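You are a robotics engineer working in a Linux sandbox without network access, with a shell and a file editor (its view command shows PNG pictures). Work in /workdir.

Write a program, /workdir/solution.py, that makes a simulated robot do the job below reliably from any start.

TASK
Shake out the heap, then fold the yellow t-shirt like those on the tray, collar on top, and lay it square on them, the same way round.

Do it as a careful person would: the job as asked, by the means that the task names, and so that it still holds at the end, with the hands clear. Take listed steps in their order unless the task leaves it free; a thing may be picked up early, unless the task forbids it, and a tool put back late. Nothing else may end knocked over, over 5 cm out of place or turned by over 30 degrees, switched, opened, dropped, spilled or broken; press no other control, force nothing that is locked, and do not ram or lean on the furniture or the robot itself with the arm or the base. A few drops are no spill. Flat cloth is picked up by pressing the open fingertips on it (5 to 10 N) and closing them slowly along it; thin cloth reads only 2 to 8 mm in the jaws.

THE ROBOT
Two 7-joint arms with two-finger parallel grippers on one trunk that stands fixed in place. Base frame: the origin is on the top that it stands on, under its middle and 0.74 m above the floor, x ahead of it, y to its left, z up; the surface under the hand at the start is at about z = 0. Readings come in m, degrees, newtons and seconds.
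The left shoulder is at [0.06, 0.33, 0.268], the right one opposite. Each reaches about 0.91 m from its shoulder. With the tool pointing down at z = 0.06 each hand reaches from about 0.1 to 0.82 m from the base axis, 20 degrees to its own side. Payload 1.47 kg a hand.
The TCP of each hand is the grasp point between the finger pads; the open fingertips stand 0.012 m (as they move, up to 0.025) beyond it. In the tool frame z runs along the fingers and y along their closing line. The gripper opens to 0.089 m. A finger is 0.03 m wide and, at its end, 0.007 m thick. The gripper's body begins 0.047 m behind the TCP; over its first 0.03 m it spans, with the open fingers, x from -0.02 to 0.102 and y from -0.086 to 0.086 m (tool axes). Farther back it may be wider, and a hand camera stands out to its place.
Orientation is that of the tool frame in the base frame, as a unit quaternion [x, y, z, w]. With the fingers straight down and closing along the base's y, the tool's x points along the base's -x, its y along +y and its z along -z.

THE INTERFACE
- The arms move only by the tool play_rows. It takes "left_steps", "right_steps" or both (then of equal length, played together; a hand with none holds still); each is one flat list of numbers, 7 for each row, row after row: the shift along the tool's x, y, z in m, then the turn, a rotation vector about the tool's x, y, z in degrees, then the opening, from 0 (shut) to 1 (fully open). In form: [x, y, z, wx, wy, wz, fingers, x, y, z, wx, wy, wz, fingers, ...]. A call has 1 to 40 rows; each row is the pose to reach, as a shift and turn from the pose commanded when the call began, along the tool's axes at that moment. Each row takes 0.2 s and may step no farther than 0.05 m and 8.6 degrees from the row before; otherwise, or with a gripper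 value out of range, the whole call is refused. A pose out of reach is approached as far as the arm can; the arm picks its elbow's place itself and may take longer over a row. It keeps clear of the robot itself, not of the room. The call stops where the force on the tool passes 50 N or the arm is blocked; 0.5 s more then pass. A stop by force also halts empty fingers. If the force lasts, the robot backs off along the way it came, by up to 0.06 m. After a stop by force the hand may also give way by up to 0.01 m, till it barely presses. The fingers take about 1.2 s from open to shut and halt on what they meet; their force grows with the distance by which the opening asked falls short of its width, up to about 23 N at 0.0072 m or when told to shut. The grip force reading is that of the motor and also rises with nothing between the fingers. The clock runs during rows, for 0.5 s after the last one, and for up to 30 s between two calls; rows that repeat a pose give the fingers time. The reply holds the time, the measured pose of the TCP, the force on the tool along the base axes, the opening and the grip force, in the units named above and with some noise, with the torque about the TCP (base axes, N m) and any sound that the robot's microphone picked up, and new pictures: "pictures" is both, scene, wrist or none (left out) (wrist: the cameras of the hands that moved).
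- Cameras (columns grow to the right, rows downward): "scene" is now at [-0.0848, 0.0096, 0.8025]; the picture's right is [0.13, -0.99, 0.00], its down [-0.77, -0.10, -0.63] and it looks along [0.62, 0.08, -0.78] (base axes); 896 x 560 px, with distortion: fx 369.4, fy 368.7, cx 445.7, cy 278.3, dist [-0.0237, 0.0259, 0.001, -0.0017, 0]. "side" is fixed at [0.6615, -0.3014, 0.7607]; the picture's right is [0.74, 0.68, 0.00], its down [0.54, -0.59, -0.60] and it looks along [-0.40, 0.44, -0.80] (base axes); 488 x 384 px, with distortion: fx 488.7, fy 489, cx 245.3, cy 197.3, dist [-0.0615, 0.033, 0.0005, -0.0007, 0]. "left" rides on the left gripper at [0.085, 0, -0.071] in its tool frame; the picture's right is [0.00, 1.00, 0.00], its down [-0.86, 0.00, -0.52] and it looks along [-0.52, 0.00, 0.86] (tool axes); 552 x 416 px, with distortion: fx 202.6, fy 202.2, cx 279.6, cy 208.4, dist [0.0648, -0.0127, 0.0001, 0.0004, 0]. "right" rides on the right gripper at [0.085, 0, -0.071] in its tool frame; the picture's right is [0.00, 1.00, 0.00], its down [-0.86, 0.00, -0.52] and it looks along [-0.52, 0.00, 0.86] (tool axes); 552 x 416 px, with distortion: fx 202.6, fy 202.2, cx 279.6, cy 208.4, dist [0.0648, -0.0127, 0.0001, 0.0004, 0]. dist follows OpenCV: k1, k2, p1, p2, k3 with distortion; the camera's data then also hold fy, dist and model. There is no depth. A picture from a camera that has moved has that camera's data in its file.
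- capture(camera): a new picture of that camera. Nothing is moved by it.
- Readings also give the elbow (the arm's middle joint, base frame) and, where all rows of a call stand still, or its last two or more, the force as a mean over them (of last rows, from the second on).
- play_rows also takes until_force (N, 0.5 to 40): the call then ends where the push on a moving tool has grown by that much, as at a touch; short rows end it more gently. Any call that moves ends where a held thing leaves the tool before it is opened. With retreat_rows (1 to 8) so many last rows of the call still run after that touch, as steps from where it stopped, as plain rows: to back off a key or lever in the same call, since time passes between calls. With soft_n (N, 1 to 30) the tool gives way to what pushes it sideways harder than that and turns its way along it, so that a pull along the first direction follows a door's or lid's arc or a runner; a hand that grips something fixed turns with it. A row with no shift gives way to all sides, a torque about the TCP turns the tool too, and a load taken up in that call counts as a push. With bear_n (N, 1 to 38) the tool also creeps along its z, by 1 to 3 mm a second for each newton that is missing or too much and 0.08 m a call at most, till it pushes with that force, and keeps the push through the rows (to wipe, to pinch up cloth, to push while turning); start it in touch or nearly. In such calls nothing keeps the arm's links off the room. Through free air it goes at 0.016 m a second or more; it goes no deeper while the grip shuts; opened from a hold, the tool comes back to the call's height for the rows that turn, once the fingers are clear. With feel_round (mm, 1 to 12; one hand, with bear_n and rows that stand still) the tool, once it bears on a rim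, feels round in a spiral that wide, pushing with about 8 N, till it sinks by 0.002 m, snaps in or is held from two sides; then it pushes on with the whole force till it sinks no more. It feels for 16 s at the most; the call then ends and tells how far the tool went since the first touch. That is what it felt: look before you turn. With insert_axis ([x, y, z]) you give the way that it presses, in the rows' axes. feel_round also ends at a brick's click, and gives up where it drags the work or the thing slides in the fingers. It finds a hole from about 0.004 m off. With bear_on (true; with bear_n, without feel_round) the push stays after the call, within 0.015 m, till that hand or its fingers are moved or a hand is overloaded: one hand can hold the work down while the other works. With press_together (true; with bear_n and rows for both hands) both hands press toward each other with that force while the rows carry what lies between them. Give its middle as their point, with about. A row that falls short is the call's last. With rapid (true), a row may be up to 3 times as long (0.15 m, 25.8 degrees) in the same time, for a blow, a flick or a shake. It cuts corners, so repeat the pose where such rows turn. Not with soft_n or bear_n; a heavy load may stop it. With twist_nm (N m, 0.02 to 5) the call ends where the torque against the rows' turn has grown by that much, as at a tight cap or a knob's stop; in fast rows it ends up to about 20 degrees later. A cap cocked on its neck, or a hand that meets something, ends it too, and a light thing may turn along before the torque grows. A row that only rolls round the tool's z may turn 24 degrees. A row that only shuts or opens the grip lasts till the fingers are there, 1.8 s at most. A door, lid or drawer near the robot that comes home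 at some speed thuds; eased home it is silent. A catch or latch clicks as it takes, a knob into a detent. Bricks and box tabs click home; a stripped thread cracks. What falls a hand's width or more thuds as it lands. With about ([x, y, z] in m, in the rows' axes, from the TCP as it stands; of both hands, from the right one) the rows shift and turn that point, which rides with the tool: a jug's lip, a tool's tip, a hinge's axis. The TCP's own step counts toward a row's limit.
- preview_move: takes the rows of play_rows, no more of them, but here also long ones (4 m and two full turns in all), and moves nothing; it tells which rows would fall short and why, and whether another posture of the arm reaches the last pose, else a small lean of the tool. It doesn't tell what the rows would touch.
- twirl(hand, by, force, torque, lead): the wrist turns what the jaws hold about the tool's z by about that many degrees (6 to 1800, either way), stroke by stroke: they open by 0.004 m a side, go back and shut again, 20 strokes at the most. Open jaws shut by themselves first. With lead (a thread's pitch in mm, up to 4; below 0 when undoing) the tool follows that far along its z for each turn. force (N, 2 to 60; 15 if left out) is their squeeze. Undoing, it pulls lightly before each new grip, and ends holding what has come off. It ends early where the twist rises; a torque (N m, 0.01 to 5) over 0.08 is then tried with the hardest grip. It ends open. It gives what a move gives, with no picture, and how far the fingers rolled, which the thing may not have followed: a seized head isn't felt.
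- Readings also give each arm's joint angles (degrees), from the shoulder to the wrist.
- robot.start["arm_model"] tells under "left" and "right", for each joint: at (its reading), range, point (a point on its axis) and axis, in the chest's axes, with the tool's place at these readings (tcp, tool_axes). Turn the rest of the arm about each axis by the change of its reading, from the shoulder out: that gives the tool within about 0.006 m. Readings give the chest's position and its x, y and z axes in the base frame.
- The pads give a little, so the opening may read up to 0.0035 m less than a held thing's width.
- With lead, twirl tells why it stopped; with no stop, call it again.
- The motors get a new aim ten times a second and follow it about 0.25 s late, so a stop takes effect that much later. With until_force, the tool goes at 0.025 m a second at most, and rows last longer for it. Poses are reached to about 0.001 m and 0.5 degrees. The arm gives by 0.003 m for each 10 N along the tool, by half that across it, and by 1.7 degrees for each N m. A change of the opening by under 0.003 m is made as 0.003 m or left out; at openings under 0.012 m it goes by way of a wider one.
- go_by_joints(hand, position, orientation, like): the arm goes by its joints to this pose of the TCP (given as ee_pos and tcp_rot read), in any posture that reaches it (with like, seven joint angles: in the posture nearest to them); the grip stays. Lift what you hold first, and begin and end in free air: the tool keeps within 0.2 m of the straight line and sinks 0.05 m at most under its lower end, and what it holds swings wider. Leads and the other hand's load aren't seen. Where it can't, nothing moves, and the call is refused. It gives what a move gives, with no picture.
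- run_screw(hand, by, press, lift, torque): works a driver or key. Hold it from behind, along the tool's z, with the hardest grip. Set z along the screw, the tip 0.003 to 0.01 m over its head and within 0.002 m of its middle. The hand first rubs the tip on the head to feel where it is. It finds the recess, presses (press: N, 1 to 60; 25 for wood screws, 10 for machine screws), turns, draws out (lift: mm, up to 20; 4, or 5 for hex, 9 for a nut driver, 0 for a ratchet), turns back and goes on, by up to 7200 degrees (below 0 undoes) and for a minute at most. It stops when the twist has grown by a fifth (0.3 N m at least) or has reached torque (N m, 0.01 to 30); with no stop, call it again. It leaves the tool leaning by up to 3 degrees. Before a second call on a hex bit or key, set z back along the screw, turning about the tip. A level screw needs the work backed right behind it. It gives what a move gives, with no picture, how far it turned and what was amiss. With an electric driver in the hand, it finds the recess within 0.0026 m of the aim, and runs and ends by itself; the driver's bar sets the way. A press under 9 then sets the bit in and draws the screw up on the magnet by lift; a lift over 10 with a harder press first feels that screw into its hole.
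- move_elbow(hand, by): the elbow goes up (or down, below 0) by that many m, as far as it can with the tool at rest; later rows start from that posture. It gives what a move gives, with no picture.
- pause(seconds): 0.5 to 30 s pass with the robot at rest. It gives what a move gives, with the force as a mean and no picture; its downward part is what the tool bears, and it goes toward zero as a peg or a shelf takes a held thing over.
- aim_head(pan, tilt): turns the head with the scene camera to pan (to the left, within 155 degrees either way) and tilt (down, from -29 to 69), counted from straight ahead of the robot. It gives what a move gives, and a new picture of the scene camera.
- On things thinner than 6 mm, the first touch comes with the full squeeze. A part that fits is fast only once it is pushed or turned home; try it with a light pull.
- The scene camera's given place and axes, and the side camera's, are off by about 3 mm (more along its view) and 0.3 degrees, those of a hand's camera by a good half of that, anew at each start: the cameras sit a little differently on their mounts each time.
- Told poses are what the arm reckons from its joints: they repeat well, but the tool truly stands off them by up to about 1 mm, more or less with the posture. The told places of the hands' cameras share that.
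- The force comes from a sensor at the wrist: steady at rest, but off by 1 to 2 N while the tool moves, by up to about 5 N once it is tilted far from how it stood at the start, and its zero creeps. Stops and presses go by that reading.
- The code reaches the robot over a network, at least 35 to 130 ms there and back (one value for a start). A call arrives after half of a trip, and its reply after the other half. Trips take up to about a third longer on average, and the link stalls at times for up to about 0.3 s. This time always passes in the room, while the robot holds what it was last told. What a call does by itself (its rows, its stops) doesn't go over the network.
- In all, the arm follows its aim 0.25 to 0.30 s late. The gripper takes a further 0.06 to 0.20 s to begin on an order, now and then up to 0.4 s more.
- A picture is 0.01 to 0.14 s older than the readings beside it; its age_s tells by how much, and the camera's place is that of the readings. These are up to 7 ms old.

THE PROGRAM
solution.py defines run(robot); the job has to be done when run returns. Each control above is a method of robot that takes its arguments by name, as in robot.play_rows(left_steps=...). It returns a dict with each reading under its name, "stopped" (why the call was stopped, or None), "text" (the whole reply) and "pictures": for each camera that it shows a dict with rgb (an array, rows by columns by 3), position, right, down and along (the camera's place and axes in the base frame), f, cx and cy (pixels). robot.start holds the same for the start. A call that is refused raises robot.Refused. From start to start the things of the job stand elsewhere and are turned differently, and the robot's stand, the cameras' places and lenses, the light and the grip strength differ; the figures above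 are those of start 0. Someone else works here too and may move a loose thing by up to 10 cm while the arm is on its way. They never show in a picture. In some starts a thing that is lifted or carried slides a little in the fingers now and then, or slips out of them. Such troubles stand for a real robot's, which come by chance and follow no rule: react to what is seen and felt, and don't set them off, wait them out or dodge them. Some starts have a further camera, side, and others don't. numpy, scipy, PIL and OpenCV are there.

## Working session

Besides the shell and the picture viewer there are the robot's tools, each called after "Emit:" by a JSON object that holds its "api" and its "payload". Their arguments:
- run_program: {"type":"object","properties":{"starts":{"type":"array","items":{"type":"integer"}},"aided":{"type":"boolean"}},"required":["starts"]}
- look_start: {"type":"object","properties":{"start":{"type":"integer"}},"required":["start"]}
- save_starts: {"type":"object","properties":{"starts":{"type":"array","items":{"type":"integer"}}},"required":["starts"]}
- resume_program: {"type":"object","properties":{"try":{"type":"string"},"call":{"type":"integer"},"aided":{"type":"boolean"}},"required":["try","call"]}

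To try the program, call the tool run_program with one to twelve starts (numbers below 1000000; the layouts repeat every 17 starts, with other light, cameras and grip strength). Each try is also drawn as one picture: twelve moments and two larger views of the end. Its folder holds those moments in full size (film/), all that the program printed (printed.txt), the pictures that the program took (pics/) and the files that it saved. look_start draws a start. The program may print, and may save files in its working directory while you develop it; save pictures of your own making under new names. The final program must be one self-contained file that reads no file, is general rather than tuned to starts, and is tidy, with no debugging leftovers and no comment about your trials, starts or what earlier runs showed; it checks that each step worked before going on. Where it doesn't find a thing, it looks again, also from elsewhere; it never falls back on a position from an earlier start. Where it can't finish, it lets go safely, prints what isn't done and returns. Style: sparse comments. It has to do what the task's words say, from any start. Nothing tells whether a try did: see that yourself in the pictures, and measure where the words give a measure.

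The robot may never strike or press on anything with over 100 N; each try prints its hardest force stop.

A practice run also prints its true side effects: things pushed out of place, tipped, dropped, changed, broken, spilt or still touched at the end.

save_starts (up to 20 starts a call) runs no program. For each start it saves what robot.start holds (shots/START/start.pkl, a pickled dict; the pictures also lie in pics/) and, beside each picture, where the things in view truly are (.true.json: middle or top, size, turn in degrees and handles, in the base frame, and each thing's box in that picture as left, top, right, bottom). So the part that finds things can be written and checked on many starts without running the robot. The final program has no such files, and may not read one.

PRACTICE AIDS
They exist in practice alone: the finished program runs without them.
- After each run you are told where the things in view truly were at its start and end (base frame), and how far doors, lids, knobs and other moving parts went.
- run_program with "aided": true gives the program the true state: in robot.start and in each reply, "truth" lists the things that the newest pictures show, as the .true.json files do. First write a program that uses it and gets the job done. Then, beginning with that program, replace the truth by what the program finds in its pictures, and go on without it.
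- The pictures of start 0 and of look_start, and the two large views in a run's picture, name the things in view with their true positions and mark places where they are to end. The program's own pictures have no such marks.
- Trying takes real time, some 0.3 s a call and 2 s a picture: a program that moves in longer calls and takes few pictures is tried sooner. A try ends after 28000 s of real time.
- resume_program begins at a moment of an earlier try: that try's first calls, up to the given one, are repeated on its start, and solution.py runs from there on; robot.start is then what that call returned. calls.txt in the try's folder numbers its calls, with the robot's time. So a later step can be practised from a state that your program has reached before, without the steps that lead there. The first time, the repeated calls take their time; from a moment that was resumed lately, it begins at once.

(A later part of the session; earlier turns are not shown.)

```bash
cd /workdir && cat src/c_arm.py src/d_room.py src/e_plan.py
```

```text
# ---------------------------------------------------------------- arm model

UPPER_ARM, FOREARM = (0.293, 0.0525), (0.3425, 0.0775)
WRIST_BACK, WRIST_OUT = 0.247, 0.076
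LINK_RADII = np.array([0.058, 0.056, 0.056, 0.058, 0.055, 0.052, 0.044, 0.044, 0.047, 0.047,
                       0.046, 0.044, 0.044, 0.03, 0.03, 0.026, 0.028, 0.016])
PASSING_RADII = LINK_RADII + 0.03 * (np.arange(len(LINK_RADII)) < 5)
HAND_LINKS, ROLLING_LINKS = slice(10, None), slice(13, 17)
TIP = 0.024
LENS = np.array([0.085, 0, -0.071])
LEANS = np.vstack([[0, 0]] + [size * heading(np.arange(n) * 360 / n) for size, n in ((12, 8), (24, 12), (36, 12))])


def tool_frames(yaw, lean):
    """Tool axes (columns) for a camera bearing and a level vector by which the fingers lean."""
    lean = np.asarray(lean, float)
    yaw = np.broadcast_to(yaw, lean.shape[:-1])
    x = at(heading(yaw), 0)
    upright = np.stack([x, np.cross(-UP, x), np.broadcast_to(-UP, x.shape)], -1)
    tip = Rotation.from_rotvec(np.cross(-UP, at(lean, 0)).reshape(-1, 3), degrees=True)
    return tip.as_matrix().reshape(upright.shape) @ upright


class Posture:
    """Elbow-up postures of one arm for any number of tool poses."""

    def __init__(self, hand, shoulder, tcp, axes):
        x, y, z = axes[..., 0], axes[..., 1], axes[..., 2]
        upper, fore = np.hypot(*UPPER_ARM), np.hypot(*FOREARM)
        upper_kink, fore_kink = np.arctan2(*UPPER_ARM[::-1]), np.arctan2(*FOREARM[::-1])
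        back = tcp - WRIST_BACK * z
        forearm = unit(at(tcp - shoulder, 0))
        for _ in range(6):
            out = unit(forearm - dot(forearm, z)[..., None] * z)
            wrist = back - WRIST_OUT * out
            reach = wrist - shoulder
            ahead = unit(at(reach, 0))
            span = np.clip(norm(reach), 0.08, upper + fore - 1e-3)
            inner = np.arccos((upper ** 2 + fore ** 2 - span ** 2) / (2 * upper * fore))
            pitch = np.arctan2(norm(reach[..., :2]), reach[..., 2]) - np.arccos(
                (upper ** 2 + span ** 2 - fore ** 2) / (2 * upper * span))

            def along(angle):
                return np.sin(angle)[..., None] * ahead + np.cos(angle)[..., None] * UP

            fore_pitch = pitch + np.pi - inner + fore_kink
            forearm = along(fore_pitch)
        elbow = shoulder + upper * along(pitch)
        across = np.cross(UP, ahead)
        hinge = np.cross(out, z)
        mirror = -SIDE[hand]
        self.joints = np.stack([
            mirror * bearing(ahead), np.degrees(pitch - upper_kink), 0 * pitch,
            np.degrees(fore_pitch - pitch + upper_kink),
            mirror * np.degrees(np.arctan2(dot(np.cross(across, hinge), forearm), dot(across, hinge))),
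            np.degrees(np.arccos(np.clip(dot(forearm, z), -1, 1))),
            mirror * np.degrees(np.arctan2(dot(np.cross(out, x), z), dot(out, x)))], -1)
        self.spare = upper + fore - norm(reach)
        self.radius = np.where(dot(ahead, tcp - shoulder) > 0, 1, -1) * norm(reach[..., :2])
        outward = SIDE[hand] * across
        self.links = np.stack([
            shoulder - 0.065 * outward, shoulder + 0.13 * along(pitch - upper_kink) - 0.025 * outward,
            shoulder + 0.22 * along(pitch - upper_kink), elbow, elbow + 0.065 * outward,
            wrist - 0.28 * forearm + 0.03 * outward, wrist - 0.19 * forearm, wrist - 0.11 * forearm,
            wrist - 0.04 * forearm - 0.035 * SIDE[hand] * hinge, wrist,
            back, tcp - 0.185 * z, tcp - 0.125 * z, tcp - 0.07 * z + 0.03 * y, tcp - 0.07 * z - 0.03 * y,
            tcp + 0.09 * x - 0.08 * z, tcp - 0.05 * x - 0.125 * z, tcp], -2)


# ---------------------------------------------------------------- room

RAIL_DEPTH, RAIL_BOTTOM = 0.085, 0.375
HEAD_POST = np.array([[0, 0, 0], [-0.085, 0, 0.8]])
TRAY_HALF = np.array([0.15, 0.1225])
MAP_ORIGIN = np.array([-0.3, -0.9, 0])


def strain(value, comfortable, limit):
    """0 while the value is comfortable, 1 at its limit."""
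    return np.maximum((value - comfortable) / (limit - comfortable), 0)


def worst(*strains):
    return np.max(np.broadcast_arrays(*strains), axis=0)


def price(strains):
    return strains ** 2 + INFEASIBLE * (strains > 1)


def local(points, places):
    """Table points in the frame of one or many places (x, y, bearing)."""
    places = places[..., None, :] if places.ndim > 1 else places
    shifts = points[..., :2] - places[..., :2]
    return np.stack([dot(shifts, heading(places[..., 2] + turn)) for turn in (0, 90)], -1)


def placed(points, places):
    """Points given in the frame of one or many places, on the table."""
    ahead = heading(places[..., None, 2])
    points = np.asarray(points, float)
    return places[..., None, :2] + points[..., :1] * ahead + points[..., 1:2] * ahead[..., ::-1] * [-1, 1]


def carried(place, before, after):
    """Where a place goes as the frame that it lies in moves."""
    return np.r_[placed([local(place, before)], after)[0], place[2] + after[2] - before[2]]


def is_near(place, other, distance, turn):
    return norm(place[:2] - other[:2]) < distance and abs(wrap(place[2] - other[2])) < turn


def patch(back, front, half_width):
    """Points that cover a rectangle."""
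    along = np.linspace(back, front, int((front - back) / 0.05) + 2)
    across = np.linspace(-half_width, half_width, int(half_width / 0.025) + 2)
    return np.array(list(itertools.product(along, across)))


TRAY_CORNERS = TRAY_HALF * np.array(list(itertools.product((-1, 1), repeat=2)))
TRAY_AREA = patch(-TRAY_HALF[0], *TRAY_HALF)
TRAY_EDGE = TRAY_AREA[np.isclose(np.abs(TRAY_AREA), TRAY_HALF).any(1)]


def box_distance(points, place, half):
    over = np.abs(local(points, place)) - half
    return norm(np.maximum(over, 0)) + np.minimum(over.max(-1), 0)


class Room:
    """The walls, the robot's own fixed parts and the tray."""

    def __init__(self, shoulders, facing, depth):
        self.shoulders, self.facing, self.depth = shoulders, facing, depth
        self.normal, self.rightward = heading(facing), heading(facing - 90)
        self.left_end = shoulders["left"][:2] @ self.rightward - 0.08
        self.right_end, self.front = 0.8, depth - 0.7
        self.tray = None
        self.tables = {}
        self.blind_spots = None

    def azimuth(self, hand, points):
        return bearing(points[..., :2] - self.shoulders[hand][:2])

    def crowding(self, points, tray=True):
        """Strain of table points that something is to lie on."""
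        sideways = points @ self.rightward
        gaps = [self.depth - points @ self.normal, self.right_end - sideways, sideways - self.left_end + 0.02,
                norm(points - [0.015, 0]) - 0.07, points @ self.normal - self.front]
        gaps += [norm(points - shoulder[:2]) - 0.075 for shoulder in self.shoulders.values()]
        if tray and self.tray is not None:
            gaps.append(box_distance(points, self.tray, TRAY_HALF) - 0.01)
        return strain(np.min(gaps, axis=0), 0.03, 0)

    def note_blind_spots(self, eye, poses):
        """Maps what the arms in these poses hide from the head."""
        balls = [([0.045, 0, 0.09], 0.04)]
        for hand, shoulder in self.shoulders.items():
            balls += zip(self.posture(hand, poses[hand]).links, LINK_RADII + 0.01)
            balls += [(shoulder * [1, 1, share], 0.07) for share in (0.3, 0.7, 1)]
        points = at(MAP_ORIGIN[:2] + 0.02 * np.moveaxis(np.indices((56, 72)), 0, -1), 0)
        gaps = [segment_distance(np.array(centre), eye, points) - radius for centre, radius in balls]
        self.blind_spots = 1.0 * (np.min(gaps, axis=0) < 0)

    def hidden(self, points):
        index = np.moveaxis((points - MAP_ORIGIN[:2]) / 0.02, -1, 0)
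        return ndimage.map_coordinates(self.blind_spots, index, order=1, mode="nearest")

    def posture(self, hand, poses):
        axes = tool_frames(poses[..., 3], poses[..., 4:])
        return Posture(hand, self.shoulders[hand], poses[..., :3] - TIP * axes[..., 2], axes)

    def clearance(self, hand, links, any_roll=False):
        to_wall = self.depth - links[..., :2] @ self.normal
        gaps = np.min([
            to_wall, np.hypot(np.maximum(to_wall - RAIL_DEPTH, 0), short_of(links[..., 2], RAIL_BOTTOM)),
            self.right_end - links[..., :2] @ self.rightward, segment_distance(links, *HEAD_POST) - 0.05,
            norm(links - [0.045, 0, 0.09]) - 0.045], axis=0)
        grip = links[..., HAND_LINKS, :]
        own = [segment_distance(grip, at(s, 0), s) - (0.08 if name == hand else 0.12) for name, s in self.shoulders.items()]
        own += [norm(grip - links[..., k:k + 1, :]) - LINK_RADII[k] for k in range(3)]
        gaps[..., HAND_LINKS] = np.minimum(gaps[..., HAND_LINKS], np.min(own, axis=0))
        gaps -= LINK_RADII
        if any_roll:
            gaps[..., ROLLING_LINKS] = 1
        return gaps.min(-1)

    def arm_strain(self, hand, posture, any_roll=False):
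        joints = posture.joints
        return worst(
            strain(self.clearance(hand, posture.links, any_roll), 0.04, 0.012), strain(posture.spare, 0.04, 0.012),
            strain(posture.radius, 0.12, 0.05), strain(np.abs(joints[..., 0]), 140, 165),
            strain(joints[..., 1], -80, -105), strain(joints[..., 3], 160, 175),
            strain(np.abs(joints[..., 4]), 70, 120), strain(joints[..., 5], 28, 12),
            0 if any_roll else strain(np.abs(joints[..., 6]), 120, 150))

    def effort(self, hand, tips):
        """A quick estimate of what it costs a hand to be at these points."""
        cell = np.array([0.04, 0.04, 0.15])
        if hand not in self.tables:
            grid = MAP_ORIGIN + cell * np.moveaxis(np.indices((28, 36, 5)), 0, -1)
            best = np.full(grid.shape[:-1], 4.0)
            near = norm(grid - self.shoulders[hand]) < 0.9
            poses = np.zeros((near.sum(), len(LEANS), 6))
            poses[..., :3], poses[..., 4:] = grid[near][:, None], LEANS
            cost = self.arm_strain(hand, self.posture(hand, poses), True) ** 2 + (norm(LEANS) / 45) ** 2
            cost += (grid[near][:, None, 2] == 0) * (0.4 * (norm(LEANS) > 13) + 4 * (norm(LEANS) > 25))
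            best[near] = np.minimum(cost.min(-1), 4)
            self.tables[hand] = best + strain(norm((grid - self.shoulders[OTHER[hand]])[..., :2]), 0.33, 0.15) ** 2
        index = np.moveaxis((tips - MAP_ORIGIN) / cell, -1, 0)
        return ndimage.map_coordinates(self.tables[hand], index, order=1, mode="nearest")


# ---------------------------------------------------------------- planning

# A pose is the fingertips' x, y, z, the bearing of the hand's camera and the lean of the fingers.
# A waypoint adds how far the planner may change that lean, along and across the camera's bearing.
FIXED, ON_TABLE, SLIGHT, MODEST, FREE = (0, 0), (25, 0), (13, 13), (25, 25), (37, 37)
COARSE, FINE = (0.09, 25), (0.04, 12)
CORNER_SHIFT = 0.00045  # m per degree: a leaning finger pinches with its lower corner


def waypoints(tips, yaw, leeway, lean=(0, 0)):
    tips = np.atleast_2d(tips)
    way = np.zeros((len(tips), 8))
    way[:, :3], way[:, 3], way[:, 4:6], way[:, 6:] = tips, yaw, lean, leeway
    return way


def staying(pose, count=1):
    return np.tile(np.r_[pose[:6], FIXED], (count, 1))


def subdivided(ways, step, turn):
    """The hands' ways in equally many short steps, and where their original points went."""
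    changes = [np.diff(way, axis=0) for way in ways.values()]
    counts = np.max([np.maximum(norm(d[:, :3]) / step, (np.abs(d[:, 3]) + norm(d[:, 4:6])) / turn)
                     for d in changes], axis=0)
    marks = np.r_[0, np.cumsum(np.maximum(np.ceil(counts), 1))].astype(int)
    steps = np.arange(marks[-1] + 1)
    return {hand: np.stack([np.interp(steps, marks, column) for column in way.T], -1)
            for hand, way in ways.items()}, marks


class Choices:
    """The leans that one hand may take at each of its waypoints, with their prices."""

    def __init__(self, room, hand, way, penalty):
        allowed = (np.abs(LEANS) <= way[:, None, 6:] + 1e-6).all(-1)
        point, lean = np.nonzero(allowed)
        poses = way[point, :6]
        poses[:, 4:] += placed(LEANS, at(0 * way[:, :2], way[:, 3]))[point, lean]
        pinching = way[point, 6] > way[point, 7]
        poses[pinching, :2] += CORNER_SHIFT * poses[pinching, 4:]
        posture = room.posture(hand, poses)
        cost = price(room.arm_strain(hand, posture)) + (norm(LEANS[lean]) / np.where(pinching, 14, 45)) ** np.where(pinching, 3, 2)
        self.poses, self.links, self.rolls, self.cost = [], [], [], []
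        for k in range(len(way)):
            here = np.flatnonzero(point == k)
            here = here[cost[here] < cost[here].min() + INFEASIBLE / 2]
            self.poses.append(poses[here])
            self.links.append(posture.links[here].astype(np.float32))
            self.rolls.append(posture.joints[here, 6])
            self.cost.append(cost[here])
        self.cost[0] += penalty
        self.least = sum(c.min() for c in self.cost)

    def changes(self, k):
        swing = norm(self.poses[k - 1][:, None, 4:] - self.poses[k][:, 4:])
        through_stop = np.abs(self.rolls[k - 1][:, None] - self.rolls[k]) > 150
        return (swing / 35) ** 2 + 2 * (swing > 26) + INFEASIBLE * through_stop


def arm_gap(left, right):
    """Least distance between the arms for each pair of their postures."""
    reach = [norm(links - links[:1]).max(0) + PASSING_RADII for links in (left, right)]
    a, b = np.nonzero(norm(left[0][:, None] - right[0]) - reach[0][:, None] - reach[1] < 0.07)
    if not len(a):
        return np.ones((len(left), len(right)))
    p, q = left[:, a].transpose(1, 0, 2), right[:, b].transpose(1, 0, 2)
    squares = dot(p, p)[:, :, None] + dot(q, q)[:, None] - 2 * p @ q.transpose(0, 2, 1)
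    return (np.sqrt(np.abs(squares)) - (PASSING_RADII[a] + PASSING_RADII[b]).astype(np.float32)[:, None, None]).min(0)


def brushing(room, poses):
    """Price of the arms coming closer between their waypoints than they are at both ends."""
    ways, _ = subdivided(poses, 0.015, 5)
    left, right = (room.posture(hand, ways[hand]).links for hand in HANDS)
    gaps = (norm(left[:, :, None] - right[:, None]) - PASSING_RADII[:, None] - PASSING_RADII).min((1, 2))
    return 800 * short_of(gaps.min(), min(0.03, gaps[0], gaps[-1])) + INFEASIBLE * (gaps.min() < 0.003)


def best_leans(left, right, berth):
    """The cheapest poses of both hands along their ways, by dynamic programming."""
    total, trail = 0, []
    for k in range(len(left.cost)):
        if k:
            by_left = total[:, None, :] + left.changes(k)[:, :, None]
            by_right = by_left.min(0)[:, :, None] + right.changes(k)
            trail.append((by_left.argmin(0), by_right.argmin(1)))
            total = by_right.min(1)
        near = strain(arm_gap(left.links[k], right.links[k]), berth, 0.008)
        total = total + left.cost[k][:, None] + right.cost[k] + price(near)
    picks = [np.unravel_index(total.argmin(), total.shape)]
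    for from_left, from_right in reversed(trail):
        i, j = picks[0]
        picks.insert(0, (from_left[i, from_right[i, j]], from_right[i, j]))
    return total.min(), {hand: np.array([poses[pick[n]] for poses, pick in zip(choices.poses, picks)])
                         for n, (hand, choices) in enumerate(zip(HANDS, (left, right)))}


class Plan:
    """Poses for both hands; each may be rolled by any of the given angles, the first two preferred."""

    def __init__(self, room, ways, rolls=None, reluctance=3, spacing=COARSE, berth=0.035):
        ways, self.marks = subdivided(ways, *spacing)
        options = [[Choices(room, hand, ways[hand] + np.eye(8)[3] * roll, reluctance * (n > 1))
                    for n, roll in enumerate((rolls or {}).get(hand, [0]))] for hand in HANDS]
        self.cost, self.poses = np.inf, None
        for left, right in sorted(itertools.product(*options), key=lambda pair: pair[0].least + pair[1].least):
            if left.least + right.least < min(self.cost, np.inf if self.poses is None else INFEASIBLE):
                cost, poses = best_leans(left, right, berth)
                cost += brushing(room, poses) if cost < self.cost else 0
                if cost < self.cost:
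                    self.cost, self.poses = cost, poses
        self.feasible = self.cost < INFEASIBLE

    def pose(self, hand, key):
        return self.poses[hand][self.marks[key]]

    def leg(self, first, last, hands):
        return {hand: self.poses[hand][self.marks[first] + 1:self.marks[last] + 1] for hand in hands}


def travel_way(room, hand, start, goal, height):
    """Eight waypoints through free air: up, across and down, never winding the wrist through its stop."""
    share = np.linspace(0, 1, 6)[:, None]
    ends = np.array([start[:3], goal[:3]])
    if np.allclose(start, goal):
        return staying(start, 8)
    if norm(ends[0, :2] - ends[1, :2]) > 0.04:
        ends[:, 2] = np.maximum(ends[:, 2], height)
    tips = ends[0] + share * (ends[1] - ends[0])
    base, azimuths = room.shoulders[hand][:2], room.azimuth(hand, ends)
    if abs(azimuths[1] - azimuths[0]) > 60:
        radii = norm(ends[:, :2] - base)
        tips[:, :2] = base + (radii[0] + share * np.diff(radii)) * heading(azimuths[0] + share[:, 0] * np.diff(azimuths))
        tips[1:-1, :2] -= short_of(room.depth - tips[1:-1, :2] @ room.normal, 0.16)[:, None] * room.normal
    rolls = wrap(np.array([start[3], goal[3]]) - azimuths)
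    way = waypoints(np.vstack([start[:3], tips, goal[:3]]), 0, FREE)
    way[:, 3] = room.azimuth(hand, way) + rolls[0] + np.array([0, 0, 0.1, 0.37, 0.63, 0.9, 1, 1]) * np.diff(rolls)
    way[:2, 4:], way[-2:, 4:] = np.r_[start[4:6], FIXED], np.r_[goal[4:6], FIXED]
    way[1, 6:] = way[-2, 6:] = SLIGHT
    return way


def plan_travel(room, starts, goals):
    """Both hands at once where that is easy, else one after the other; lower only if the rail is in the way."""
    def plan(ways):
        return Plan(room, ways, spacing=FINE, berth=0.07)

    plans = []
    for height in (0.15, 0.1):
        ways = {hand: travel_way(room, hand, starts[hand], goals.get(hand, starts[hand]), height) for hand in HANDS}
        plans.append(plan(ways))
        for first in HANDS if len(goals) == 2 and plans[-1].cost > 3 else ():
            second = OTHER[first]
            plans.append(plan({first: np.vstack([ways[first], staying(ways[first][-1], 7)]),
                               second: np.vstack([staying(ways[second][0], 7), ways[second]])}))
        if any(plan.feasible for plan in plans):
            break
    return min(plans, key=lambda plan: plan.cost)


def viewing_pose(room, rest, points):
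    """The hand, and its pose, whose camera sees all these points from as straight above as it can."""
    centre = points.mean(0)
    poses = np.array([np.r_[centre[:2] + turned(shift, yaw), height, yaw, lean] for yaw, height, shift, lean in itertools.product(
        range(0, 360, 20), (0.27, 0.33, 0.39), 0.06 * np.mgrid[-1:3, -2:3].reshape(2, -1).T, LEANS[[0, 1, 3, 5, 7]])])
    axes = tool_frames(poses[:, 3], poses[:, 4:])
    lens = poses[:, :3] + axes @ (LENS - TIP * UP)
    x, y, z = np.moveaxis((points - lens[:, None]) @ axes, -1, 0)
    cut_off = worst(strain(-x / z, 0.7, 0.85), strain(x / z, 0.12, 0.22), strain(np.abs(y) / (0.86 * z - 0.52 * x), 0.95, 1.2))
    quality = 6 * cut_off.max(-1) + (norm(lens[:, :2] - centre[:2]) / 0.2) ** 2 + 3 * poses[:, 2] + norm(poses[:, 4:]) / 40
    costs = []
    for hand in HANDS:
        posture, other = room.posture(hand, poses), room.posture(OTHER[hand], rest[OTHER[hand]][None])
        near = strain(arm_gap(posture.links, other.links)[:, 0], 0.06, 0.015)
        costs.append(quality + 2 * price(room.arm_strain(hand, posture)) + price(near) + strain(np.abs(posture.joints[:, 6]), 45, 135))
    which, k = np.unravel_index(np.argmin(costs), np.shape(costs))
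    return HANDS[which], poses[k]
```

```bash
cd /workdir && cat src/f_arms.py src/g_carry.py
```

```text
# ---------------------------------------------------------------- moving

class Arms:
    """Plays planned poses on the robot and checks that they are reached."""

    def __init__(self, robot, room):
        self.robot, self.room, self.reading = robot, room, robot.start
        self.opening = {hand: 1.0 for hand in HANDS}
        self.rest = {hand: self.resting_pose(hand) for hand in HANDS}

    def resting_pose(self, hand):
        """Drawn in above the table, as far out of the head's view as the walls allow."""
        azimuths = SIDE[hand] * np.arange(10, -60, -5)
        tips = at(self.room.shoulders[hand][:2] + 0.21 * heading(azimuths), 0.28)
        poses = waypoints(tips, azimuths, FIXED)[:, :6]
        cost = price(self.room.arm_strain(hand, self.room.posture(hand, poses))) + 0.02 * np.arange(len(poses))
        return poses[cost.argmin()]

    def frame(self, hand):
        return np.array(self.reading[hand + "_ee_pos"], float), Rotation.from_quat(self.reading[hand + "_tcp_rot"])

    def pose(self, hand):
        tcp, rotation = self.frame(hand)
        x, _, z = rotation.as_matrix().T
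        lean = unit(z[:2]) * np.degrees(np.arccos(np.clip(-z[2], -1, 1)))
        along = tool_frames(0, lean).T @ x
        return np.r_[tcp + TIP * z, -bearing(along), lean]

    def poses(self):
        return {hand: self.pose(hand) for hand in HANDS}

    def holds(self, hand):
        return self.reading[hand + "_gripper_width"] > 0.0012

    def check_hold(self, hands):
        if not all(self.holds(hand) for hand in hands):
            raise Setback("the cloth is not in the fingers")

    def play(self, poses, step=0.045, linger=0, **options):
        """Goes through these poses; tells whether something stopped the hands."""
        ways = {}
        for hand, way in poses.items():
            way = np.vstack([self.pose(hand), np.atleast_2d(way)[:, :6]])
            way[0, 3] = way[1, 3] + wrap(way[0, 3] - way[1, 3])
            ways[hand] = way
        ways, _ = subdivided(ways, step, min(8, 300 * step))
        ways = {hand: np.vstack([way[1:]] + [way[-1:]] * linger) for hand, way in ways.items()}
        for first in range(0, len(next(iter(ways.values()))), 40):
            part = {hand: way[first:first + 40] for hand, way in ways.items()}
            self.call(self.robot.play_rows, **{hand + "_steps": self.rows(hand, way) for hand, way in part.items()},
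                      **options)
            if "until_force" in options and self.reading["stopped"]:
                return True
            for hand, way in part.items():
                miss = self.pose(hand) - way[-1]
                if "bear_n" not in options and (norm(miss[:3]) > 0.025 or abs(wrap(miss[3])) + norm(miss[4:]) > 15):
                    log("short", hand, miss, self.reading["text"][:600])  # DEV
                    raise Setback(f"the {hand} hand did not get where it should")
        return False

    def rows(self, hand, way):
        tcp, rotation = self.frame(hand)
        axes = tool_frames(way[:, 3], way[:, 4:])
        shifts = rotation.inv().apply(way[:, :3] - TIP * axes[..., 2] - tcp)
        turns = (rotation.inv() * Rotation.from_matrix(axes)).as_rotvec(degrees=True)
        return np.c_[shifts, turns, np.broadcast_to(self.opening[hand], len(way))].ravel().tolist()

    def call(self, control, **arguments):
        try:
            self.reading = control(**arguments)
        except self.robot.Refused as refusal:
            raise Setback(f"a move was refused ({refusal})")
        for h in HANDS:  # DEV
            if h + "_steps" in arguments or arguments.get("hand") == h:  # DEV
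                log("   ", h[0], self.reading["t"], np.round(self.pose(h)[:3], 3), self.pose(h)[3:].round().astype(int), "F", self.reading[h + "_force"], "w", "%.4f" % self.reading[h + "_gripper_width"], [round(v) for v in self.reading[h + "_joint angles"]], (self.reading["stopped"] or "")[:90])  # DEV

    def still_rows(self, openings, **options):
        steps = [value for opening in openings for value in [0.0] * 6 + [float(opening)]]
        self.call(self.robot.play_rows, **{hand + "_steps": steps for hand in options.pop("hands")}, **options)

    def set_opening(self, hands, opening):
        self.opening.update({hand: opening for hand in hands})
        self.still_rows([opening], hands=hands)

    def pinch(self, hands):
        """Presses the open fingertips on the cloth and closes them slowly along it."""
        opening = self.opening[hands[0]]
        self.opening.update({hand: 0.0 for hand in hands})
        self.still_rows([opening] * 3 + [opening / 2, 0], hands=hands, bear_n=7)

    def drift(self, hand):
        return np.abs(self.room.posture(hand, self.pose(hand)).joints - self.reading[hand + "_joint angles"]).max()

    def settle(self, hand, tolerance=14):
        """Brings the arm back to its elbow-up posture, from which it drifts as it moves."""
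        pose, joints = self.pose(hand), np.abs(self.reading[hand + "_joint angles"])
        if self.drift(hand) > tolerance and (joints[2] < 80 or joints[1] < 25):
            with contextlib.suppress(Setback):
                self.by_joints(hand, pose)
        if self.drift(hand) > 80:
            # A shoulder that has turned over is unwound with the upper arm upright, where the hand swings least.
            azimuth = -40 * SIDE[hand]
            upright = np.r_[self.room.shoulders[hand][:2] + 0.4 * heading(azimuth), 0.22, azimuth, 0, 0]
            if self.glide({hand: upright}, only_if_clear=True):
                self.by_joints(hand, upright)
                self.glide({hand: pose})
            self.by_joints(hand, pose)

    def by_joints(self, hand, pose):
        axes = tool_frames(pose[3], pose[4:])
        self.call(self.robot.go_by_joints, hand=hand, position=(pose[:3] - TIP * axes[:, 2]).tolist(),
                  orientation=Rotation.from_matrix(axes).as_quat().tolist(), like=self.room.posture(hand, pose).joints.tolist())

    def glide(self, goals, only_if_clear=False, retries=2):
        plan = plan_travel(self.room, self.poses(), goals)
        log("  travel", round(plan.cost, 1))  # DEV
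        try:
            if plan.feasible or not only_if_clear:
                self.play({hand: plan.poses[hand][1:] for hand in goals})
        except Setback:
            if self.reading["stopped"] or not retries:
                raise
            return self.glide(goals, only_if_clear, retries - 1)
        return plan.feasible

    def travel(self, goals, opening=None):
        if opening is not None:
            self.opening.update({hand: opening for hand in goals})
        for hand in goals:
            if self.pose(hand)[2] > 0.06:
                self.settle(hand, 24)
        self.glide(goals)
        for hand in goals:
            self.settle(hand)

    def approach(self, goals, opening):
        """Travels only by a way that is clear, if need be from the resting poses."""
        self.make_way(goals)
        if plan_travel(self.room, self.poses(), goals).cost > 12:
            self.park()
        if plan_travel(self.room, self.poses(), goals).feasible:
            with contextlib.suppress(Setback):
                return self.travel(goals, opening)
        raise Missed("the hands found no clear way")

    def resting(self, hand):
        return norm(self.pose(hand)[:3] - self.rest[hand][:3]) < 0.02

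    def park(self, hands=HANDS):
        goals = {hand: self.rest[hand] for hand in hands if not self.resting(hand)}
        if goals:
            self.travel(goals)

    def make_way(self, hands):
        if not all(hand in hands or self.resting(hand) for hand in HANDS):
            self.park()

    def draw_in(self):
        """From any posture: first away from the walls, then into the resting posture."""
        for hand in HANDS:
            pose, rest = self.pose(hand), self.rest[hand]
            try:
                self.play({hand: np.r_[rest[:2] + 0.03 * heading(rest[3] - SIDE[hand] * 45), rest[2:3], pose[3:]]})
            except Setback:
                pass
            self.by_joints(hand, rest)

    def set_down(self, hand):
        """Lays what one hand holds on a free part of the table."""
        spots = places_on_table(self.room)[::24]
        tight = self.room.crowding(placed(patch(-0.15, 0.15, 0.15), spots)).mean(-1)
        spot = spots[(4 * tight + sum(self.room.effort(h, at(spots, 0.1)) for h in HANDS)).argmin()]
        pose = np.r_[spot[:2], 0.4, self.room.azimuth(hand, spot), 0, 0]
        plan = Plan(self.room, {hand: waypoints([pose[:3], at(spot, 0.08)], pose[3], FREE),
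                                OTHER[hand]: staying(self.pose(OTHER[hand]), 2)})
        self.travel({hand: plan.pose(hand, 0)})
        self.play(plan.leg(0, 1, [hand]))

    def withdraw(self):
        """Sets down whatever the hands hold and parks them."""
        carrier = next((hand for hand in HANDS if self.opening[hand] == 0 and self.holds(hand)), None)
        try:
            if carrier:
                self.set_opening([OTHER[carrier]], 0.6)
                self.park([OTHER[carrier]])
                self.set_down(carrier)
        except Setback:
            pass
        try:
            self.set_opening(HANDS, 0.6)
            self.park()
        except Setback:
            self.draw_in()

    def shake(self, hands):
        """Briskly where the arms have room to overshoot, else gently."""
        strokes = {hand: np.array([raised(self.pose(hand), -0.12), self.pose(hand)]) for hand in hands}
        gap = min(self.room.clearance(hand, self.room.posture(hand, np.linspace(*stroke, 4)).links).min()
                  for hand, stroke in strokes.items())
        log("  shake gap", float(gap))  # DEV
        if gap > 0.012:
            options = {"step": 0.14, "rapid": True} if gap > 0.03 else {}
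            self.play({hand: np.tile(stroke, (3 if options else 1, 1)) for hand, stroke in strokes.items()}, linger=3, **options)

    def stretch(self, widest):
        """Draws the hands apart till the cloth between them is taut; gives their distance."""
        def apart(gap):
            poses = self.poses()
            line = poses["left"][:3] - poses["right"][:3]
            return {hand: pose + np.r_[SIDE[hand] * unit(line) * (gap - norm(line)) / 2, 0, 0, 0]
                    for hand, pose in poses.items()}

        if self.gap() < widest and self.play(apart(widest), step=0.02, until_force=2.5):
            self.play(apart(self.gap() - 0.01))
        return self.gap()

    def gap(self):
        return norm(self.pose("left")[:3] - self.pose("right")[:3])


def raised(pose, height):
    return pose + np.eye(6)[2] * height


# ---------------------------------------------------------------- carrying cloth

HOVER, PINCH, HANG = 0, 1, 7
PINCH_OPENING, WIDE_PINCH = 0.42, 0.6


def crossing(left, right):
    """Price of two hands standing behind each other, or on each other's side."""
    behind = strain(unit(left - right)[..., 1], 0.6, -0.35)
    return price(behind) + 2 * behind ** 2


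def pair_effort(room, points):
    """What it costs to pinch these pairs of table points, with whichever hand suits each."""
    return np.min([room.effort("left", at(points[..., k, :], 0)) + room.effort("right", at(points[..., 1 - k, :], 0))
                   + crossing(points[..., k, :], points[..., 1 - k, :]) for k in (0, 1)], axis=0)


def places_on_table(room):
    deep, wide, angle = np.meshgrid(room.depth - np.arange(0.03, 0.7, 0.02), np.arange(room.left_end, room.right_end, 0.04),
                                    room.facing + np.arange(-180, 180, 15), indexing="ij")
    centres = deep.reshape(-1, 1) * room.normal + wide.reshape(-1, 1) * room.rightward
    return at(centres, angle.ravel())[room.crowding(centres, tray=False) < 1]


def pinching_way(point, height, yaw=0):
    return np.vstack([waypoints(at(point, height + 0.07), yaw, MODEST), waypoints(at(point, height), yaw, ON_TABLE)])


class Carry:
    """Pinching the cloth at one or two points, letting it hang, and laying it down at a place.

    The profile lists distances ahead of that place and heights; ahead is the bearing, on the cloth
    as it lies now, that is to point the way the hands move as they lay it.
    """

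    def __init__(self, points, closings, ahead, profile, footprint, gap=None, height=0.008, rise=0.6, leeway=FREE,
                 on_tray=False, pace=0.045, leaves_flap=False, opening=PINCH_OPENING, reluctance=3):
        self.points, self.closings, self.ahead = np.atleast_2d(points), closings, ahead
        self.profile, self.footprint = np.array(profile, float), footprint
        self.height, self.rise, self.leeway, self.on_tray, self.pace = height, rise, leeway, on_tray, pace
        self.leaves_flap, self.opening, self.reluctance = leaves_flap, opening, reluctance
        self.span = norm(self.points[0] - self.points[-1])
        self.gap = self.span if gap is None else gap
        self.start = np.r_[self.points.mean(0), ahead]
        self.sides = np.sign(local(self.points, self.start)[:, 1]) * (len(self.points) - 1)
        self.assignments = [HANDS, HANDS[::-1]] if len(self.points) == 2 else [(hand,) for hand in HANDS]

    def laying_tips(self, n, places, gap):
        across = np.full(len(self.profile), self.sides[n] * gap / 2)
        return at(placed(np.c_[self.profile[:, 0], across], places), self.profile[:, 1])

    def laying_way(self, n, place, gap):
        tips = self.laying_tips(n, place, gap)
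        way = waypoints(np.vstack([tips, tips[-1] + 0.07 * UP]), 0, self.leeway)
        way[-2:, 6:] = np.minimum(self.leeway, MODEST)
        return way

    def with_yaw(self, room, hand, way, yaw, turns):
        """Two hands turn with the cloth between them; a single one just keeps its wrist still."""
        if len(self.points) == 1:
            turns = room.azimuth(hand, way) - room.azimuth(hand, way[0])
        way[:, 3] = yaw + turns
        return way

    def plan(self, room, rest, hands, place):
        share = np.linspace(0, 1, HANG - PINCH)
        turns = wrap(place[2] - self.ahead) * np.clip((share - self.rise / 2) / (1 - self.rise / 2), 0, 1)
        hang = placed([[self.profile[0, 0], 0]], place)[0]
        middles = at(self.start[:2] + share[:, None] * (hang - self.start[:2]), self.ahead + turns)
        heights = np.interp(share, [0, self.rise], [self.height + 0.09, self.profile[0, 1]])
        lifted = placed(np.outer(self.sides, [0, min(self.span, self.gap) / 2]), middles)
        to_wall = room.depth - (lifted @ room.normal).max(-1)
        lifted -= (short_of(to_wall, 0.125) * np.interp(share, [0, 0.2, 0.8, 1], [0.4, 1, 1, 0]))[:, None, None] * room.normal
        ways = {}
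        for n, hand in enumerate(hands):
            way = np.vstack([pinching_way(self.points[n], self.height), waypoints(at(lifted[:, n], heights), 0, self.leeway),
                             self.laying_way(n, place, self.gap)])
            ways[hand] = self.with_yaw(room, hand, way, 90, np.r_[0, 0, turns, [turns[-1]] * (len(self.profile) + 1)])
        rolls = {hand: np.add.outer(self.closings[n], [0, 180]).ravel() for n, hand in enumerate(hands)}
        return Plan(room, {hand: ways.get(hand, staying(rest[hand], len(way))) for hand in HANDS}, rolls, self.reluctance)

    def plan_laying(self, room, poses, hands, place):
        gap = min(norm(poses[hands[0]][:3] - poses[hands[-1]][:3]), self.gap + 0.01)
        ways = {hand: staying(pose, len(self.profile) + 2) for hand, pose in poses.items()}
        for n, hand in enumerate(hands):
            ways[hand][1:] = self.laying_way(n, place, gap)
            self.with_yaw(room, hand, ways[hand], poses[hand][3], 0)
        return Plan(room, ways)

    def estimates(self, room, hands, places):
        tips = {hand: self.laying_tips(n, places, self.gap) for n, hand in enumerate(hands)}
        cost = sum(room.effort(hand, tips[hand]).max(-1) + room.effort(hand, at(self.points[n:n + 1], 0))
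                   for n, hand in enumerate(hands))
        if len(hands) == 2:
            cost += crossing(tips["left"][:, -1], tips["right"][:, -1]) + (wrap(places[:, 2] - self.ahead) / 100) ** 2
            cost += crossing(*(self.points[hands.index(hand)] for hand in HANDS))
        return cost + 0.5 * norm(places[:, :2] - self.start[:2])

    def choose(self, room, rest, places, extra=0, follow_up=None, tries=24):
        """The hands, the place and the plan that suit best, or None."""
        extra = extra + np.zeros(len(places))
        kept = (extra < 4) & (np.abs(wrap(places[:, 2] - self.ahead)) < (110 if len(self.points) == 2 else 181))
        places, extra = places[kept], extra[kept]
        if not len(places):
            return None
        costs = np.array([self.estimates(room, hands, places) + extra for hands in self.assignments])
        kept = costs.min(0) < costs.min() + 8
        places, costs = places[kept], costs[:, kept]
        covered = placed(self.footprint, places)
        costs += price(room.crowding(covered, not self.on_tray).max(-1)) + 25 * room.hidden(covered).mean(-1)
        found = []
        for _ in range(tries):
            which, k = np.unravel_index(costs.argmin(), costs.shape)
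            if costs[which, k] >= INFEASIBLE or len(found) == 3:
                break
            hands, place = self.assignments[which], places[k]
            plan = self.plan(room, rest, hands, place)
            later = INFEASIBLE if not plan.feasible else follow_up(place) if follow_up else 0
            if later < INFEASIBLE:
                found.append(Choice((plan.cost + later) / len(plan.poses["left"]) + costs[which, k], self, hands, place, plan))
            likeness = np.exp(-(norm(places[:, :2] - place[:2]) / 0.06) ** 2 - (wrap(places[:, 2] - place[2]) / 20) ** 2)
            costs[which] += 0.8 * likeness + 0.05 * (later >= INFEASIBLE)
            costs[which, k] = INFEASIBLE
        return cheapest(found)


Choice = collections.namedtuple("Choice", "cost carry hands place plan")


def cheapest(choices):
    return min(filter(None, choices), key=lambda choice: choice.cost, default=None)


# ---------------------------------------------------------------- the tray by its rim

RIM, RIM_LEAN, RIM_HEIGHT, RIM_OPENING = 0.1468, 18, 0.0065, 0.165
RIM_APPROACH = np.array([(0.04, 0.105), (0.001, 0.016)])  # outward and up, so that the inner finger passes the pile
FRICTION_RADIUS = 0.105


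def rim_way(trays, end):
    """A hand on the rim at one end of the tray, leaning away from the pile."""
    tips = at(placed([[end * RIM, 0]], trays)[:, 0], RIM_HEIGHT)
    return waypoints(tips, trays[:, 2] + 90, FIXED, -end * RIM_LEAN * heading(trays[:, 2]))


def rim_approach(grip, slant=1):
    way = np.tile(grip, (len(RIM_APPROACH), 1))
    way[:, :3] += at(-slant * RIM_APPROACH[:, :1] * unit(grip[4:6]), RIM_APPROACH[:, 1])
    return way


def tray_paths(start, goal):
    """Straight and bowed ways from one place to another, and their prices."""
    share = np.linspace(0, 1, 9)[:, None]
    shift = np.r_[goal[:2] - start[:2], wrap(goal[2] - start[2])]
    bow, skew, twist = np.array(list(itertools.product(np.linspace(-0.45, 0.45, 13), (0, -0.6, 0.6), range(-45, 46, 15)))).T
    aside = bow[:, None, None] * (1 + skew[:, None, None] * (2 * share - 1)) * turned(shift[:2], 90)
    return (start + share * shift + 4 * share * (1 - share) * at(aside, twist[:, None]),
            0.6 * np.abs(bow) + 0.05 * np.abs(skew) + np.abs(twist) / 300)


def prying(paths, end):
    """Price of the torque with which the tray's friction pries the jaws apart."""
    shifts, spins = np.diff(paths[..., :2], axis=-2), FRICTION_RADIUS * np.radians(np.diff(paths[..., 2]))
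    torques = FRICTION_RADIUS * spins - end * RIM * dot(shifts, heading(paths[..., 1:, 2] + 90))
    return 2.5 * ((torques / np.hypot(FRICTION_RADIUS, RIM) / (np.hypot(norm(shifts), spins) + 1e-6)) ** 4).mean(-1)


Haul = collections.namedtuple("Haul", "cost hand end path plan")


def haul_along(room, rest, path):
    hauls = []
    for hand, end in itertools.product(HANDS, (1, -1)):
        way = rim_way(path, end)
        way = np.vstack([rim_approach(way[0]), way, rim_approach(way[-1])[::-1]])
        way[[0, -1], 6:] = MODEST
        if room.effort(hand, way[:, :3]).max() < 3.9:
            plan = Plan(room, {hand: way, OTHER[hand]: staying(rest[OTHER[hand]], len(way))}, {hand: [0, 180]})
            if plan.feasible:
                hauls.append(Haul(plan.cost / len(way) + prying(path, end), hand, end, path, plan))
    return cheapest(hauls)


def plan_haul(room, rest, start, goal, keep_clear=None, tightest=0.8):
    """How to slide the tray past everything else to a goal, or to where the grip is changed; else None."""
    paths, costs = tray_paths(start, goal)
    tight = room.crowding(placed(TRAY_EDGE, paths), tray=False).max(-1)
    if keep_clear is not None:
        tight = np.maximum(tight, strain(box_distance(keep_clear, paths, TRAY_HALF).min(-1), 0.04, 0.012))
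    costs += (tight ** 2).mean(-1)
    guess = costs + np.min([room.effort(hand, at(placed([[end * RIM, 0]], paths)[..., 0, :], 0)).mean(-1) + prying(paths, end)
                            for hand, end in itertools.product(HANDS, (1, -1))], axis=0)
    passable = np.flatnonzero(tight.max(-1) <= max(tightest, tight[0, 0] + 0.2, tight[0, -1] + 0.2))
    tried = {*passable[np.argsort(guess[passable])[:9:3]], *passable[np.argsort(costs[passable])[:9:4]]}
    for split in (None, 4, 2, 6):
        hauls = []
        for k in tried:
            legs = [haul_along(room, rest, leg) for leg in ([paths[k, :split + 1], paths[k, split:]] if split else [paths[k]])]
            if all(legs):
                hauls.append(legs[0]._replace(cost=costs[k] + sum(leg.cost for leg in legs) + 0.5 * bool(split)))
        if hauls:
            return cheapest(hauls)
    return None
```

```bash
cd /workdir && cat src/h_shirt.py
```

```text
# ---------------------------------------------------------------- the shirt's shape

# The flat shirt, seen from its row of flags: x runs to the collar, y to the side.
HALF_SHIRT = np.array([[0.089, 0.025], [0.106, 0.053], [0.083, 0.105], [0.051, 0.142], [-0.042, 0.241],
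                       [-0.107, 0.19], [-0.084, 0.168], [-0.379, 0.172]])
SHIRT = np.vstack([HALF_SHIRT, HALF_SHIRT[::-1] * [1, -1]])
SHIRT_AREA = cv2.contourArea(SHIRT.astype(np.float32))
EDGE_GRIPS = np.array([[0.04, 0.135], [-0.362, 0.157]])
WAIST, SIDE_FOLD, HEM_REACH = -0.134, 0.105, 0.338


def along_outline(corners, count):
    loop = np.vstack([corners, corners[:1]])
    run = np.r_[0, np.cumsum(norm(np.diff(loop, axis=0)))]
    return np.stack([np.interp(np.linspace(0, run[-1], count, endpoint=False), run, column) for column in loop.T], -1)


class Region:
    """A flat area that tells how far outside it points are."""

    def __init__(self, mask, origin, cell):
        self.origin, self.cell = origin, cell
        self.field = (cell * (ndimage.distance_transform_edt(~mask) - ndimage.distance_transform_edt(mask)
                              + mask - 0.5)).astype(np.float32)
        self.points = origin + cell * np.argwhere(mask)[:, ::-1]
        self.area, self.centre = len(self.points) * cell ** 2, self.points.mean(0)
        contours, _ = cv2.findContours(mask.astype(np.uint8), cv2.RETR_EXTERNAL, cv2.CHAIN_APPROX_NONE)
        self.outline = origin + cell * max(contours, key=len)[:, 0]

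    def distance(self, points):
        pixels = ((points - self.origin) / self.cell).astype(np.float32).reshape(-1, *points.shape[-2:])
        return cv2.remap(self.field, pixels, None, cv2.INTER_LINEAR, borderMode=cv2.BORDER_REPLICATE).reshape(
            points.shape[:-1])

    def ends(self):
        """The two points that lie farthest apart."""
        hull = cv2.convexHull(self.outline.astype(np.float32))[:, 0]
        spans = norm(hull[:, None] - hull)
        return hull[list(np.unravel_index(spans.argmax(), spans.shape))]

    def extent(self, place, axis, offset):
        """From where to where the region reaches along one axis of a place, at an offset along the other."""
        points = local(self.points, place)
        line = points[np.abs(points[:, 1 - axis] - offset) < 0.004, axis]
        return np.array([line.min(), line.max()]) if len(line) else np.zeros(2)

    def tip_bearing(self, tip):
        return bearing(tip - self.points[norm(self.points - tip) < 0.04].mean(0))


FLAT = Region(cv2.fillPoly(np.zeros((500, 500), np.uint8), [((SHIRT + 0.5) / 0.002).round().astype(np.int32)], 1) > 0,
              np.array([-0.5, -0.5]), 0.002)


def firmness(points):
    """Sleeves flop about, so they count for less than the body."""
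    return np.where(np.abs(points[:, 1]) > 0.176, 0.35, 1)


def beyond_fold(points, shapes):
    """A shape is a place of the flat shirt, then the bearing and offset of a line beyond which it is folded over."""
    return dot(points - FLAT.centre, heading(shapes[..., None, 3])) - shapes[..., None, 4]


def mirrored(points, shapes, over):
    return points - 2 * over[..., None] * heading(shapes[..., None, 3])


def folded(points, shapes):
    """Where points of the flat shirt lie on the table."""
    return placed(mirrored(points, shapes, np.maximum(beyond_fold(points, shapes), 0)), shapes)


def shape_distance(points, shapes):
    points = local(points, shapes)
    over = beyond_fold(points, shapes)
    return np.maximum(np.minimum(FLAT.distance(points), FLAT.distance(mirrored(points, shapes, over))), over)


class ShirtFit:
    """The flat or once folded shirt that explains a silhouette best.

    After the shirt was laid by one side, the bearings of its collar and of that side are known.
    """

    def __init__(self, region, bunting=None, bearings=None):
        self.region, self.bunting, self.bearings = region, bunting, bearings
        self.seen, self.rim = along_outline(region.outline, 70), along_outline(SHIRT, 60)
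        shapes = self.first_guesses()
        random = np.random.default_rng(0)
        for keep, scale in zip((60, 60, 40, 30, 20, 12, 8, 5, 3, 3), 0.75 ** np.arange(10)):
            shapes = shapes[np.argsort(self.misfit(shapes))[:keep]]
            tried = shapes[:, None] + scale * random.normal(size=(keep, 90, 5)) * [0.012, 0.012, 4, 8, 0.015]
            tried[:, 0] = shapes
            shapes = tried[np.arange(keep), self.misfit(tried.reshape(-1, 5)).reshape(keep, -1).argmin(1)]
        self.shape, self.error = shapes[self.misfit(shapes).argmin()], self.misfit(shapes).min()

    def first_guesses(self):
        folds = np.array([[0, 0, 0, angle, offset] for angle in range(0, 360, 15) for offset in np.arange(0, 0.28, 0.03)])
        cloth = FLAT.points[::97]
        over = beyond_fold(cloth, folds)
        weights = np.where(FLAT.distance(mirrored(cloth, folds, over)) < 0, 0.5, 1)
        centres = (folded(cloth, folds) * weights[..., None]).sum(1) / weights.sum(1)[:, None]
        shapes = [np.c_[self.region.centre - turned(centres, angle), np.full(len(folds), angle), folds[:, 3:]]
                  for angle in range(0, 360, 10)]
        return np.vstack(shapes + ([folds + np.r_[self.bunting, 0, 0]] if self.bunting is not None else []))

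    def misfit(self, shapes):
        misses = np.c_[shape_distance(self.seen, shapes), np.maximum(self.region.distance(folded(self.rim, shapes)), 0)]
        cost = (np.log1p((misses / 0.008) ** 2) * np.r_[np.ones(len(self.seen)), firmness(self.rim)]).mean(1)
        if self.bunting is not None:
            flags = placed(FLAGS, self.bunting)
            found = folded(FLAGS, shapes)
            cost += 0.1 * np.log1p((np.minimum(norm(found - flags).mean(1), norm(found - flags[::-1]).mean(1)) / 0.012) ** 2)
        if self.bearings is not None:
            turns = np.abs(wrap(np.c_[shapes[:, 2], shapes[:, 2] + shapes[:, 3]] - self.bearings))
            cost += (strain(turns, 15, 35) ** 2).sum(1)
        return cost

    def last_held(self, choice):
        """The side by which the shirt was laid, and the same again if its sleeve was left on top."""
        side = choice and np.sign(local(choice.place, self.shape)[1])
        return side, side if choice and choice.carry.leaves_flap else None

    def side_grips(self, side):
        """Where to take a shoulder and the hem corner below it, and how doubtful that is; None where they lie double."""
        points = EDGE_GRIPS * [1, side]
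        over = beyond_fold(points, self.shape)
        doubled = (FLAT.distance(mirrored(points, self.shape, over)) < 0.018) & (np.abs(over) > 0.03)
        if doubled.any() or over.max() > 0.03:
            return None
        grips, errors = map(np.array, zip(*map(self.match, points)))
        if self.bearings is not None and over[1] < -0.1:
            outward = heading(self.shape[2] + 135 * side)
            corner = self.region.outline[(self.region.outline @ outward).argmax()]
            errors[1] = (norm(corner - 0.022 * outward - grips[1]) / 0.07) ** 2
            grips[1] = corner - 0.022 * outward
        return (grips, errors.max()) if errors.max() < 2.5 else None

    def match(self, point):
        """Where a point of the shirt lies, going by the outline around it, and how badly that fits."""
        rim = along_outline(SHIRT, 200)
        shifts = np.array(list(itertools.product(np.arange(-0.03, 0.031, 0.002), repeat=2)))
        near = rim[(norm(rim - point) < 0.09) & (shape_distance(folded(rim, self.shape), self.shape) > -0.004)]
        if not len(near):
            return point, np.inf
        misses = self.region.distance(folded(near, self.shape) + shifts[:, None])
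        cost = (np.log1p((misses / 0.005) ** 2) * firmness(near)).mean(1) + (norm(shifts) / 0.035) ** 2
        matched = folded(point[None], self.shape)[0] + shifts[cost.argmin()]
        nudge = norm(shifts) + (self.region.distance(matched + shifts) > -0.013)
        return matched + shifts[nudge.argmin()], cost.min() + 20 * nudge.min()

    def waist_grips(self, narrowest):
        """Points inside both side edges, on the line where the shirt is folded in half; None unless it lies open there."""
        axis = np.r_[(self.shape[:2] + self.bunting[:2]) / 2, self.shape[2]]
        edges = np.array([self.region.extent(axis, 1, x) * [-1, 1] for x in (WAIST, WAIST - 0.035, WAIST - 0.07)])
        body = edges[:2].min(0)
        log("waist", edges.T, "print", local(self.bunting, self.shape), float(wrap(self.shape[2] - self.bunting[2])))  # DEV
        if not is_near(self.shape, self.bunting, 0.03, 16):
            return None
        if not narrowest < body.sum() < 0.365 or edges.min() < 0.115:
            return None
        return placed([[WAIST, 0.02 - body[0]], [WAIST, body[1] - 0.02]], axis)

    def diagonal(self):
        """The outline's points at a sleeve and at the opposite hem corner."""
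        pairs = folded(np.array([SHIRT[4], SHIRT[8], SHIRT[11], SHIRT[7]]), self.shape).reshape(2, 2, 2)
        pair = pairs[norm(pairs[:, 0] - pairs[:, 1]).argmax()]
        tips = []
        for point, other in (pair, pair[::-1]):
            outline = self.region.outline
            tips.append(outline[(norm(outline - other) - 3 * np.maximum(norm(outline - point), 0.07)).argmax()])
        return np.array(tips)


class Folded:
    """A folded shirt with its print on top: its place, pointing to the collar, and its measures."""

    def __init__(self, region, bunting):
        self.region, self.bunting = region, bunting
        offsets = np.linspace(-0.075, 0.075, 11)
        bottom = np.array([region.extent(bunting, 0, y)[0] for y in offsets])
        self.skew = -np.degrees(np.arctan(np.polyfit(offsets, bottom, 1)[0]))
        self.axis = bunting + [0, 0, np.clip(self.skew / 2, -4, 4)]
        back, front = np.percentile(local(region.points, self.axis)[:, 0], [0.3, 99.7])
        self.sides = np.array([region.extent(self.axis, 1, x) for x in np.linspace(back + 0.025, front - 0.05, 16)])
        middle = np.median(self.sides, axis=0)
        self.length, self.width = front - back, middle[1] - middle[0]
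        self.bulge, self.off_centre = np.abs(self.sides - middle).max(), middle.mean()
        self.place = np.r_[placed([[(back + front) / 2, self.off_centre * (self.width < 0.26)]], self.axis)[0], self.axis[2]]

    def edge(self, side):
        """How far one side edge is from the print's middle, at the shoulder and at the bottom."""
        edge = (side * self.sides).max(1)
        return np.array([np.median(edge[-5:]), np.median(edge[:5])])

    def grips(self, side):
        """Points on the line along which one side is folded under: over the hem near the shoulder, and at the bottom."""
        offsets = side * np.minimum(self.edge(side) - 0.011, SIDE_FOLD)
        bottom, top = (self.region.extent(self.axis, 0, y - side * 0.008)[end] for end, y in enumerate(offsets[::-1]))
        hem = HEM_REACH + 2 * bottom
        shoulder = np.clip(min(top - 0.02, hem - 0.028), 0.035, 0.055)
        return placed(np.c_[[shoulder, bottom + 0.02], offsets], self.axis)
```

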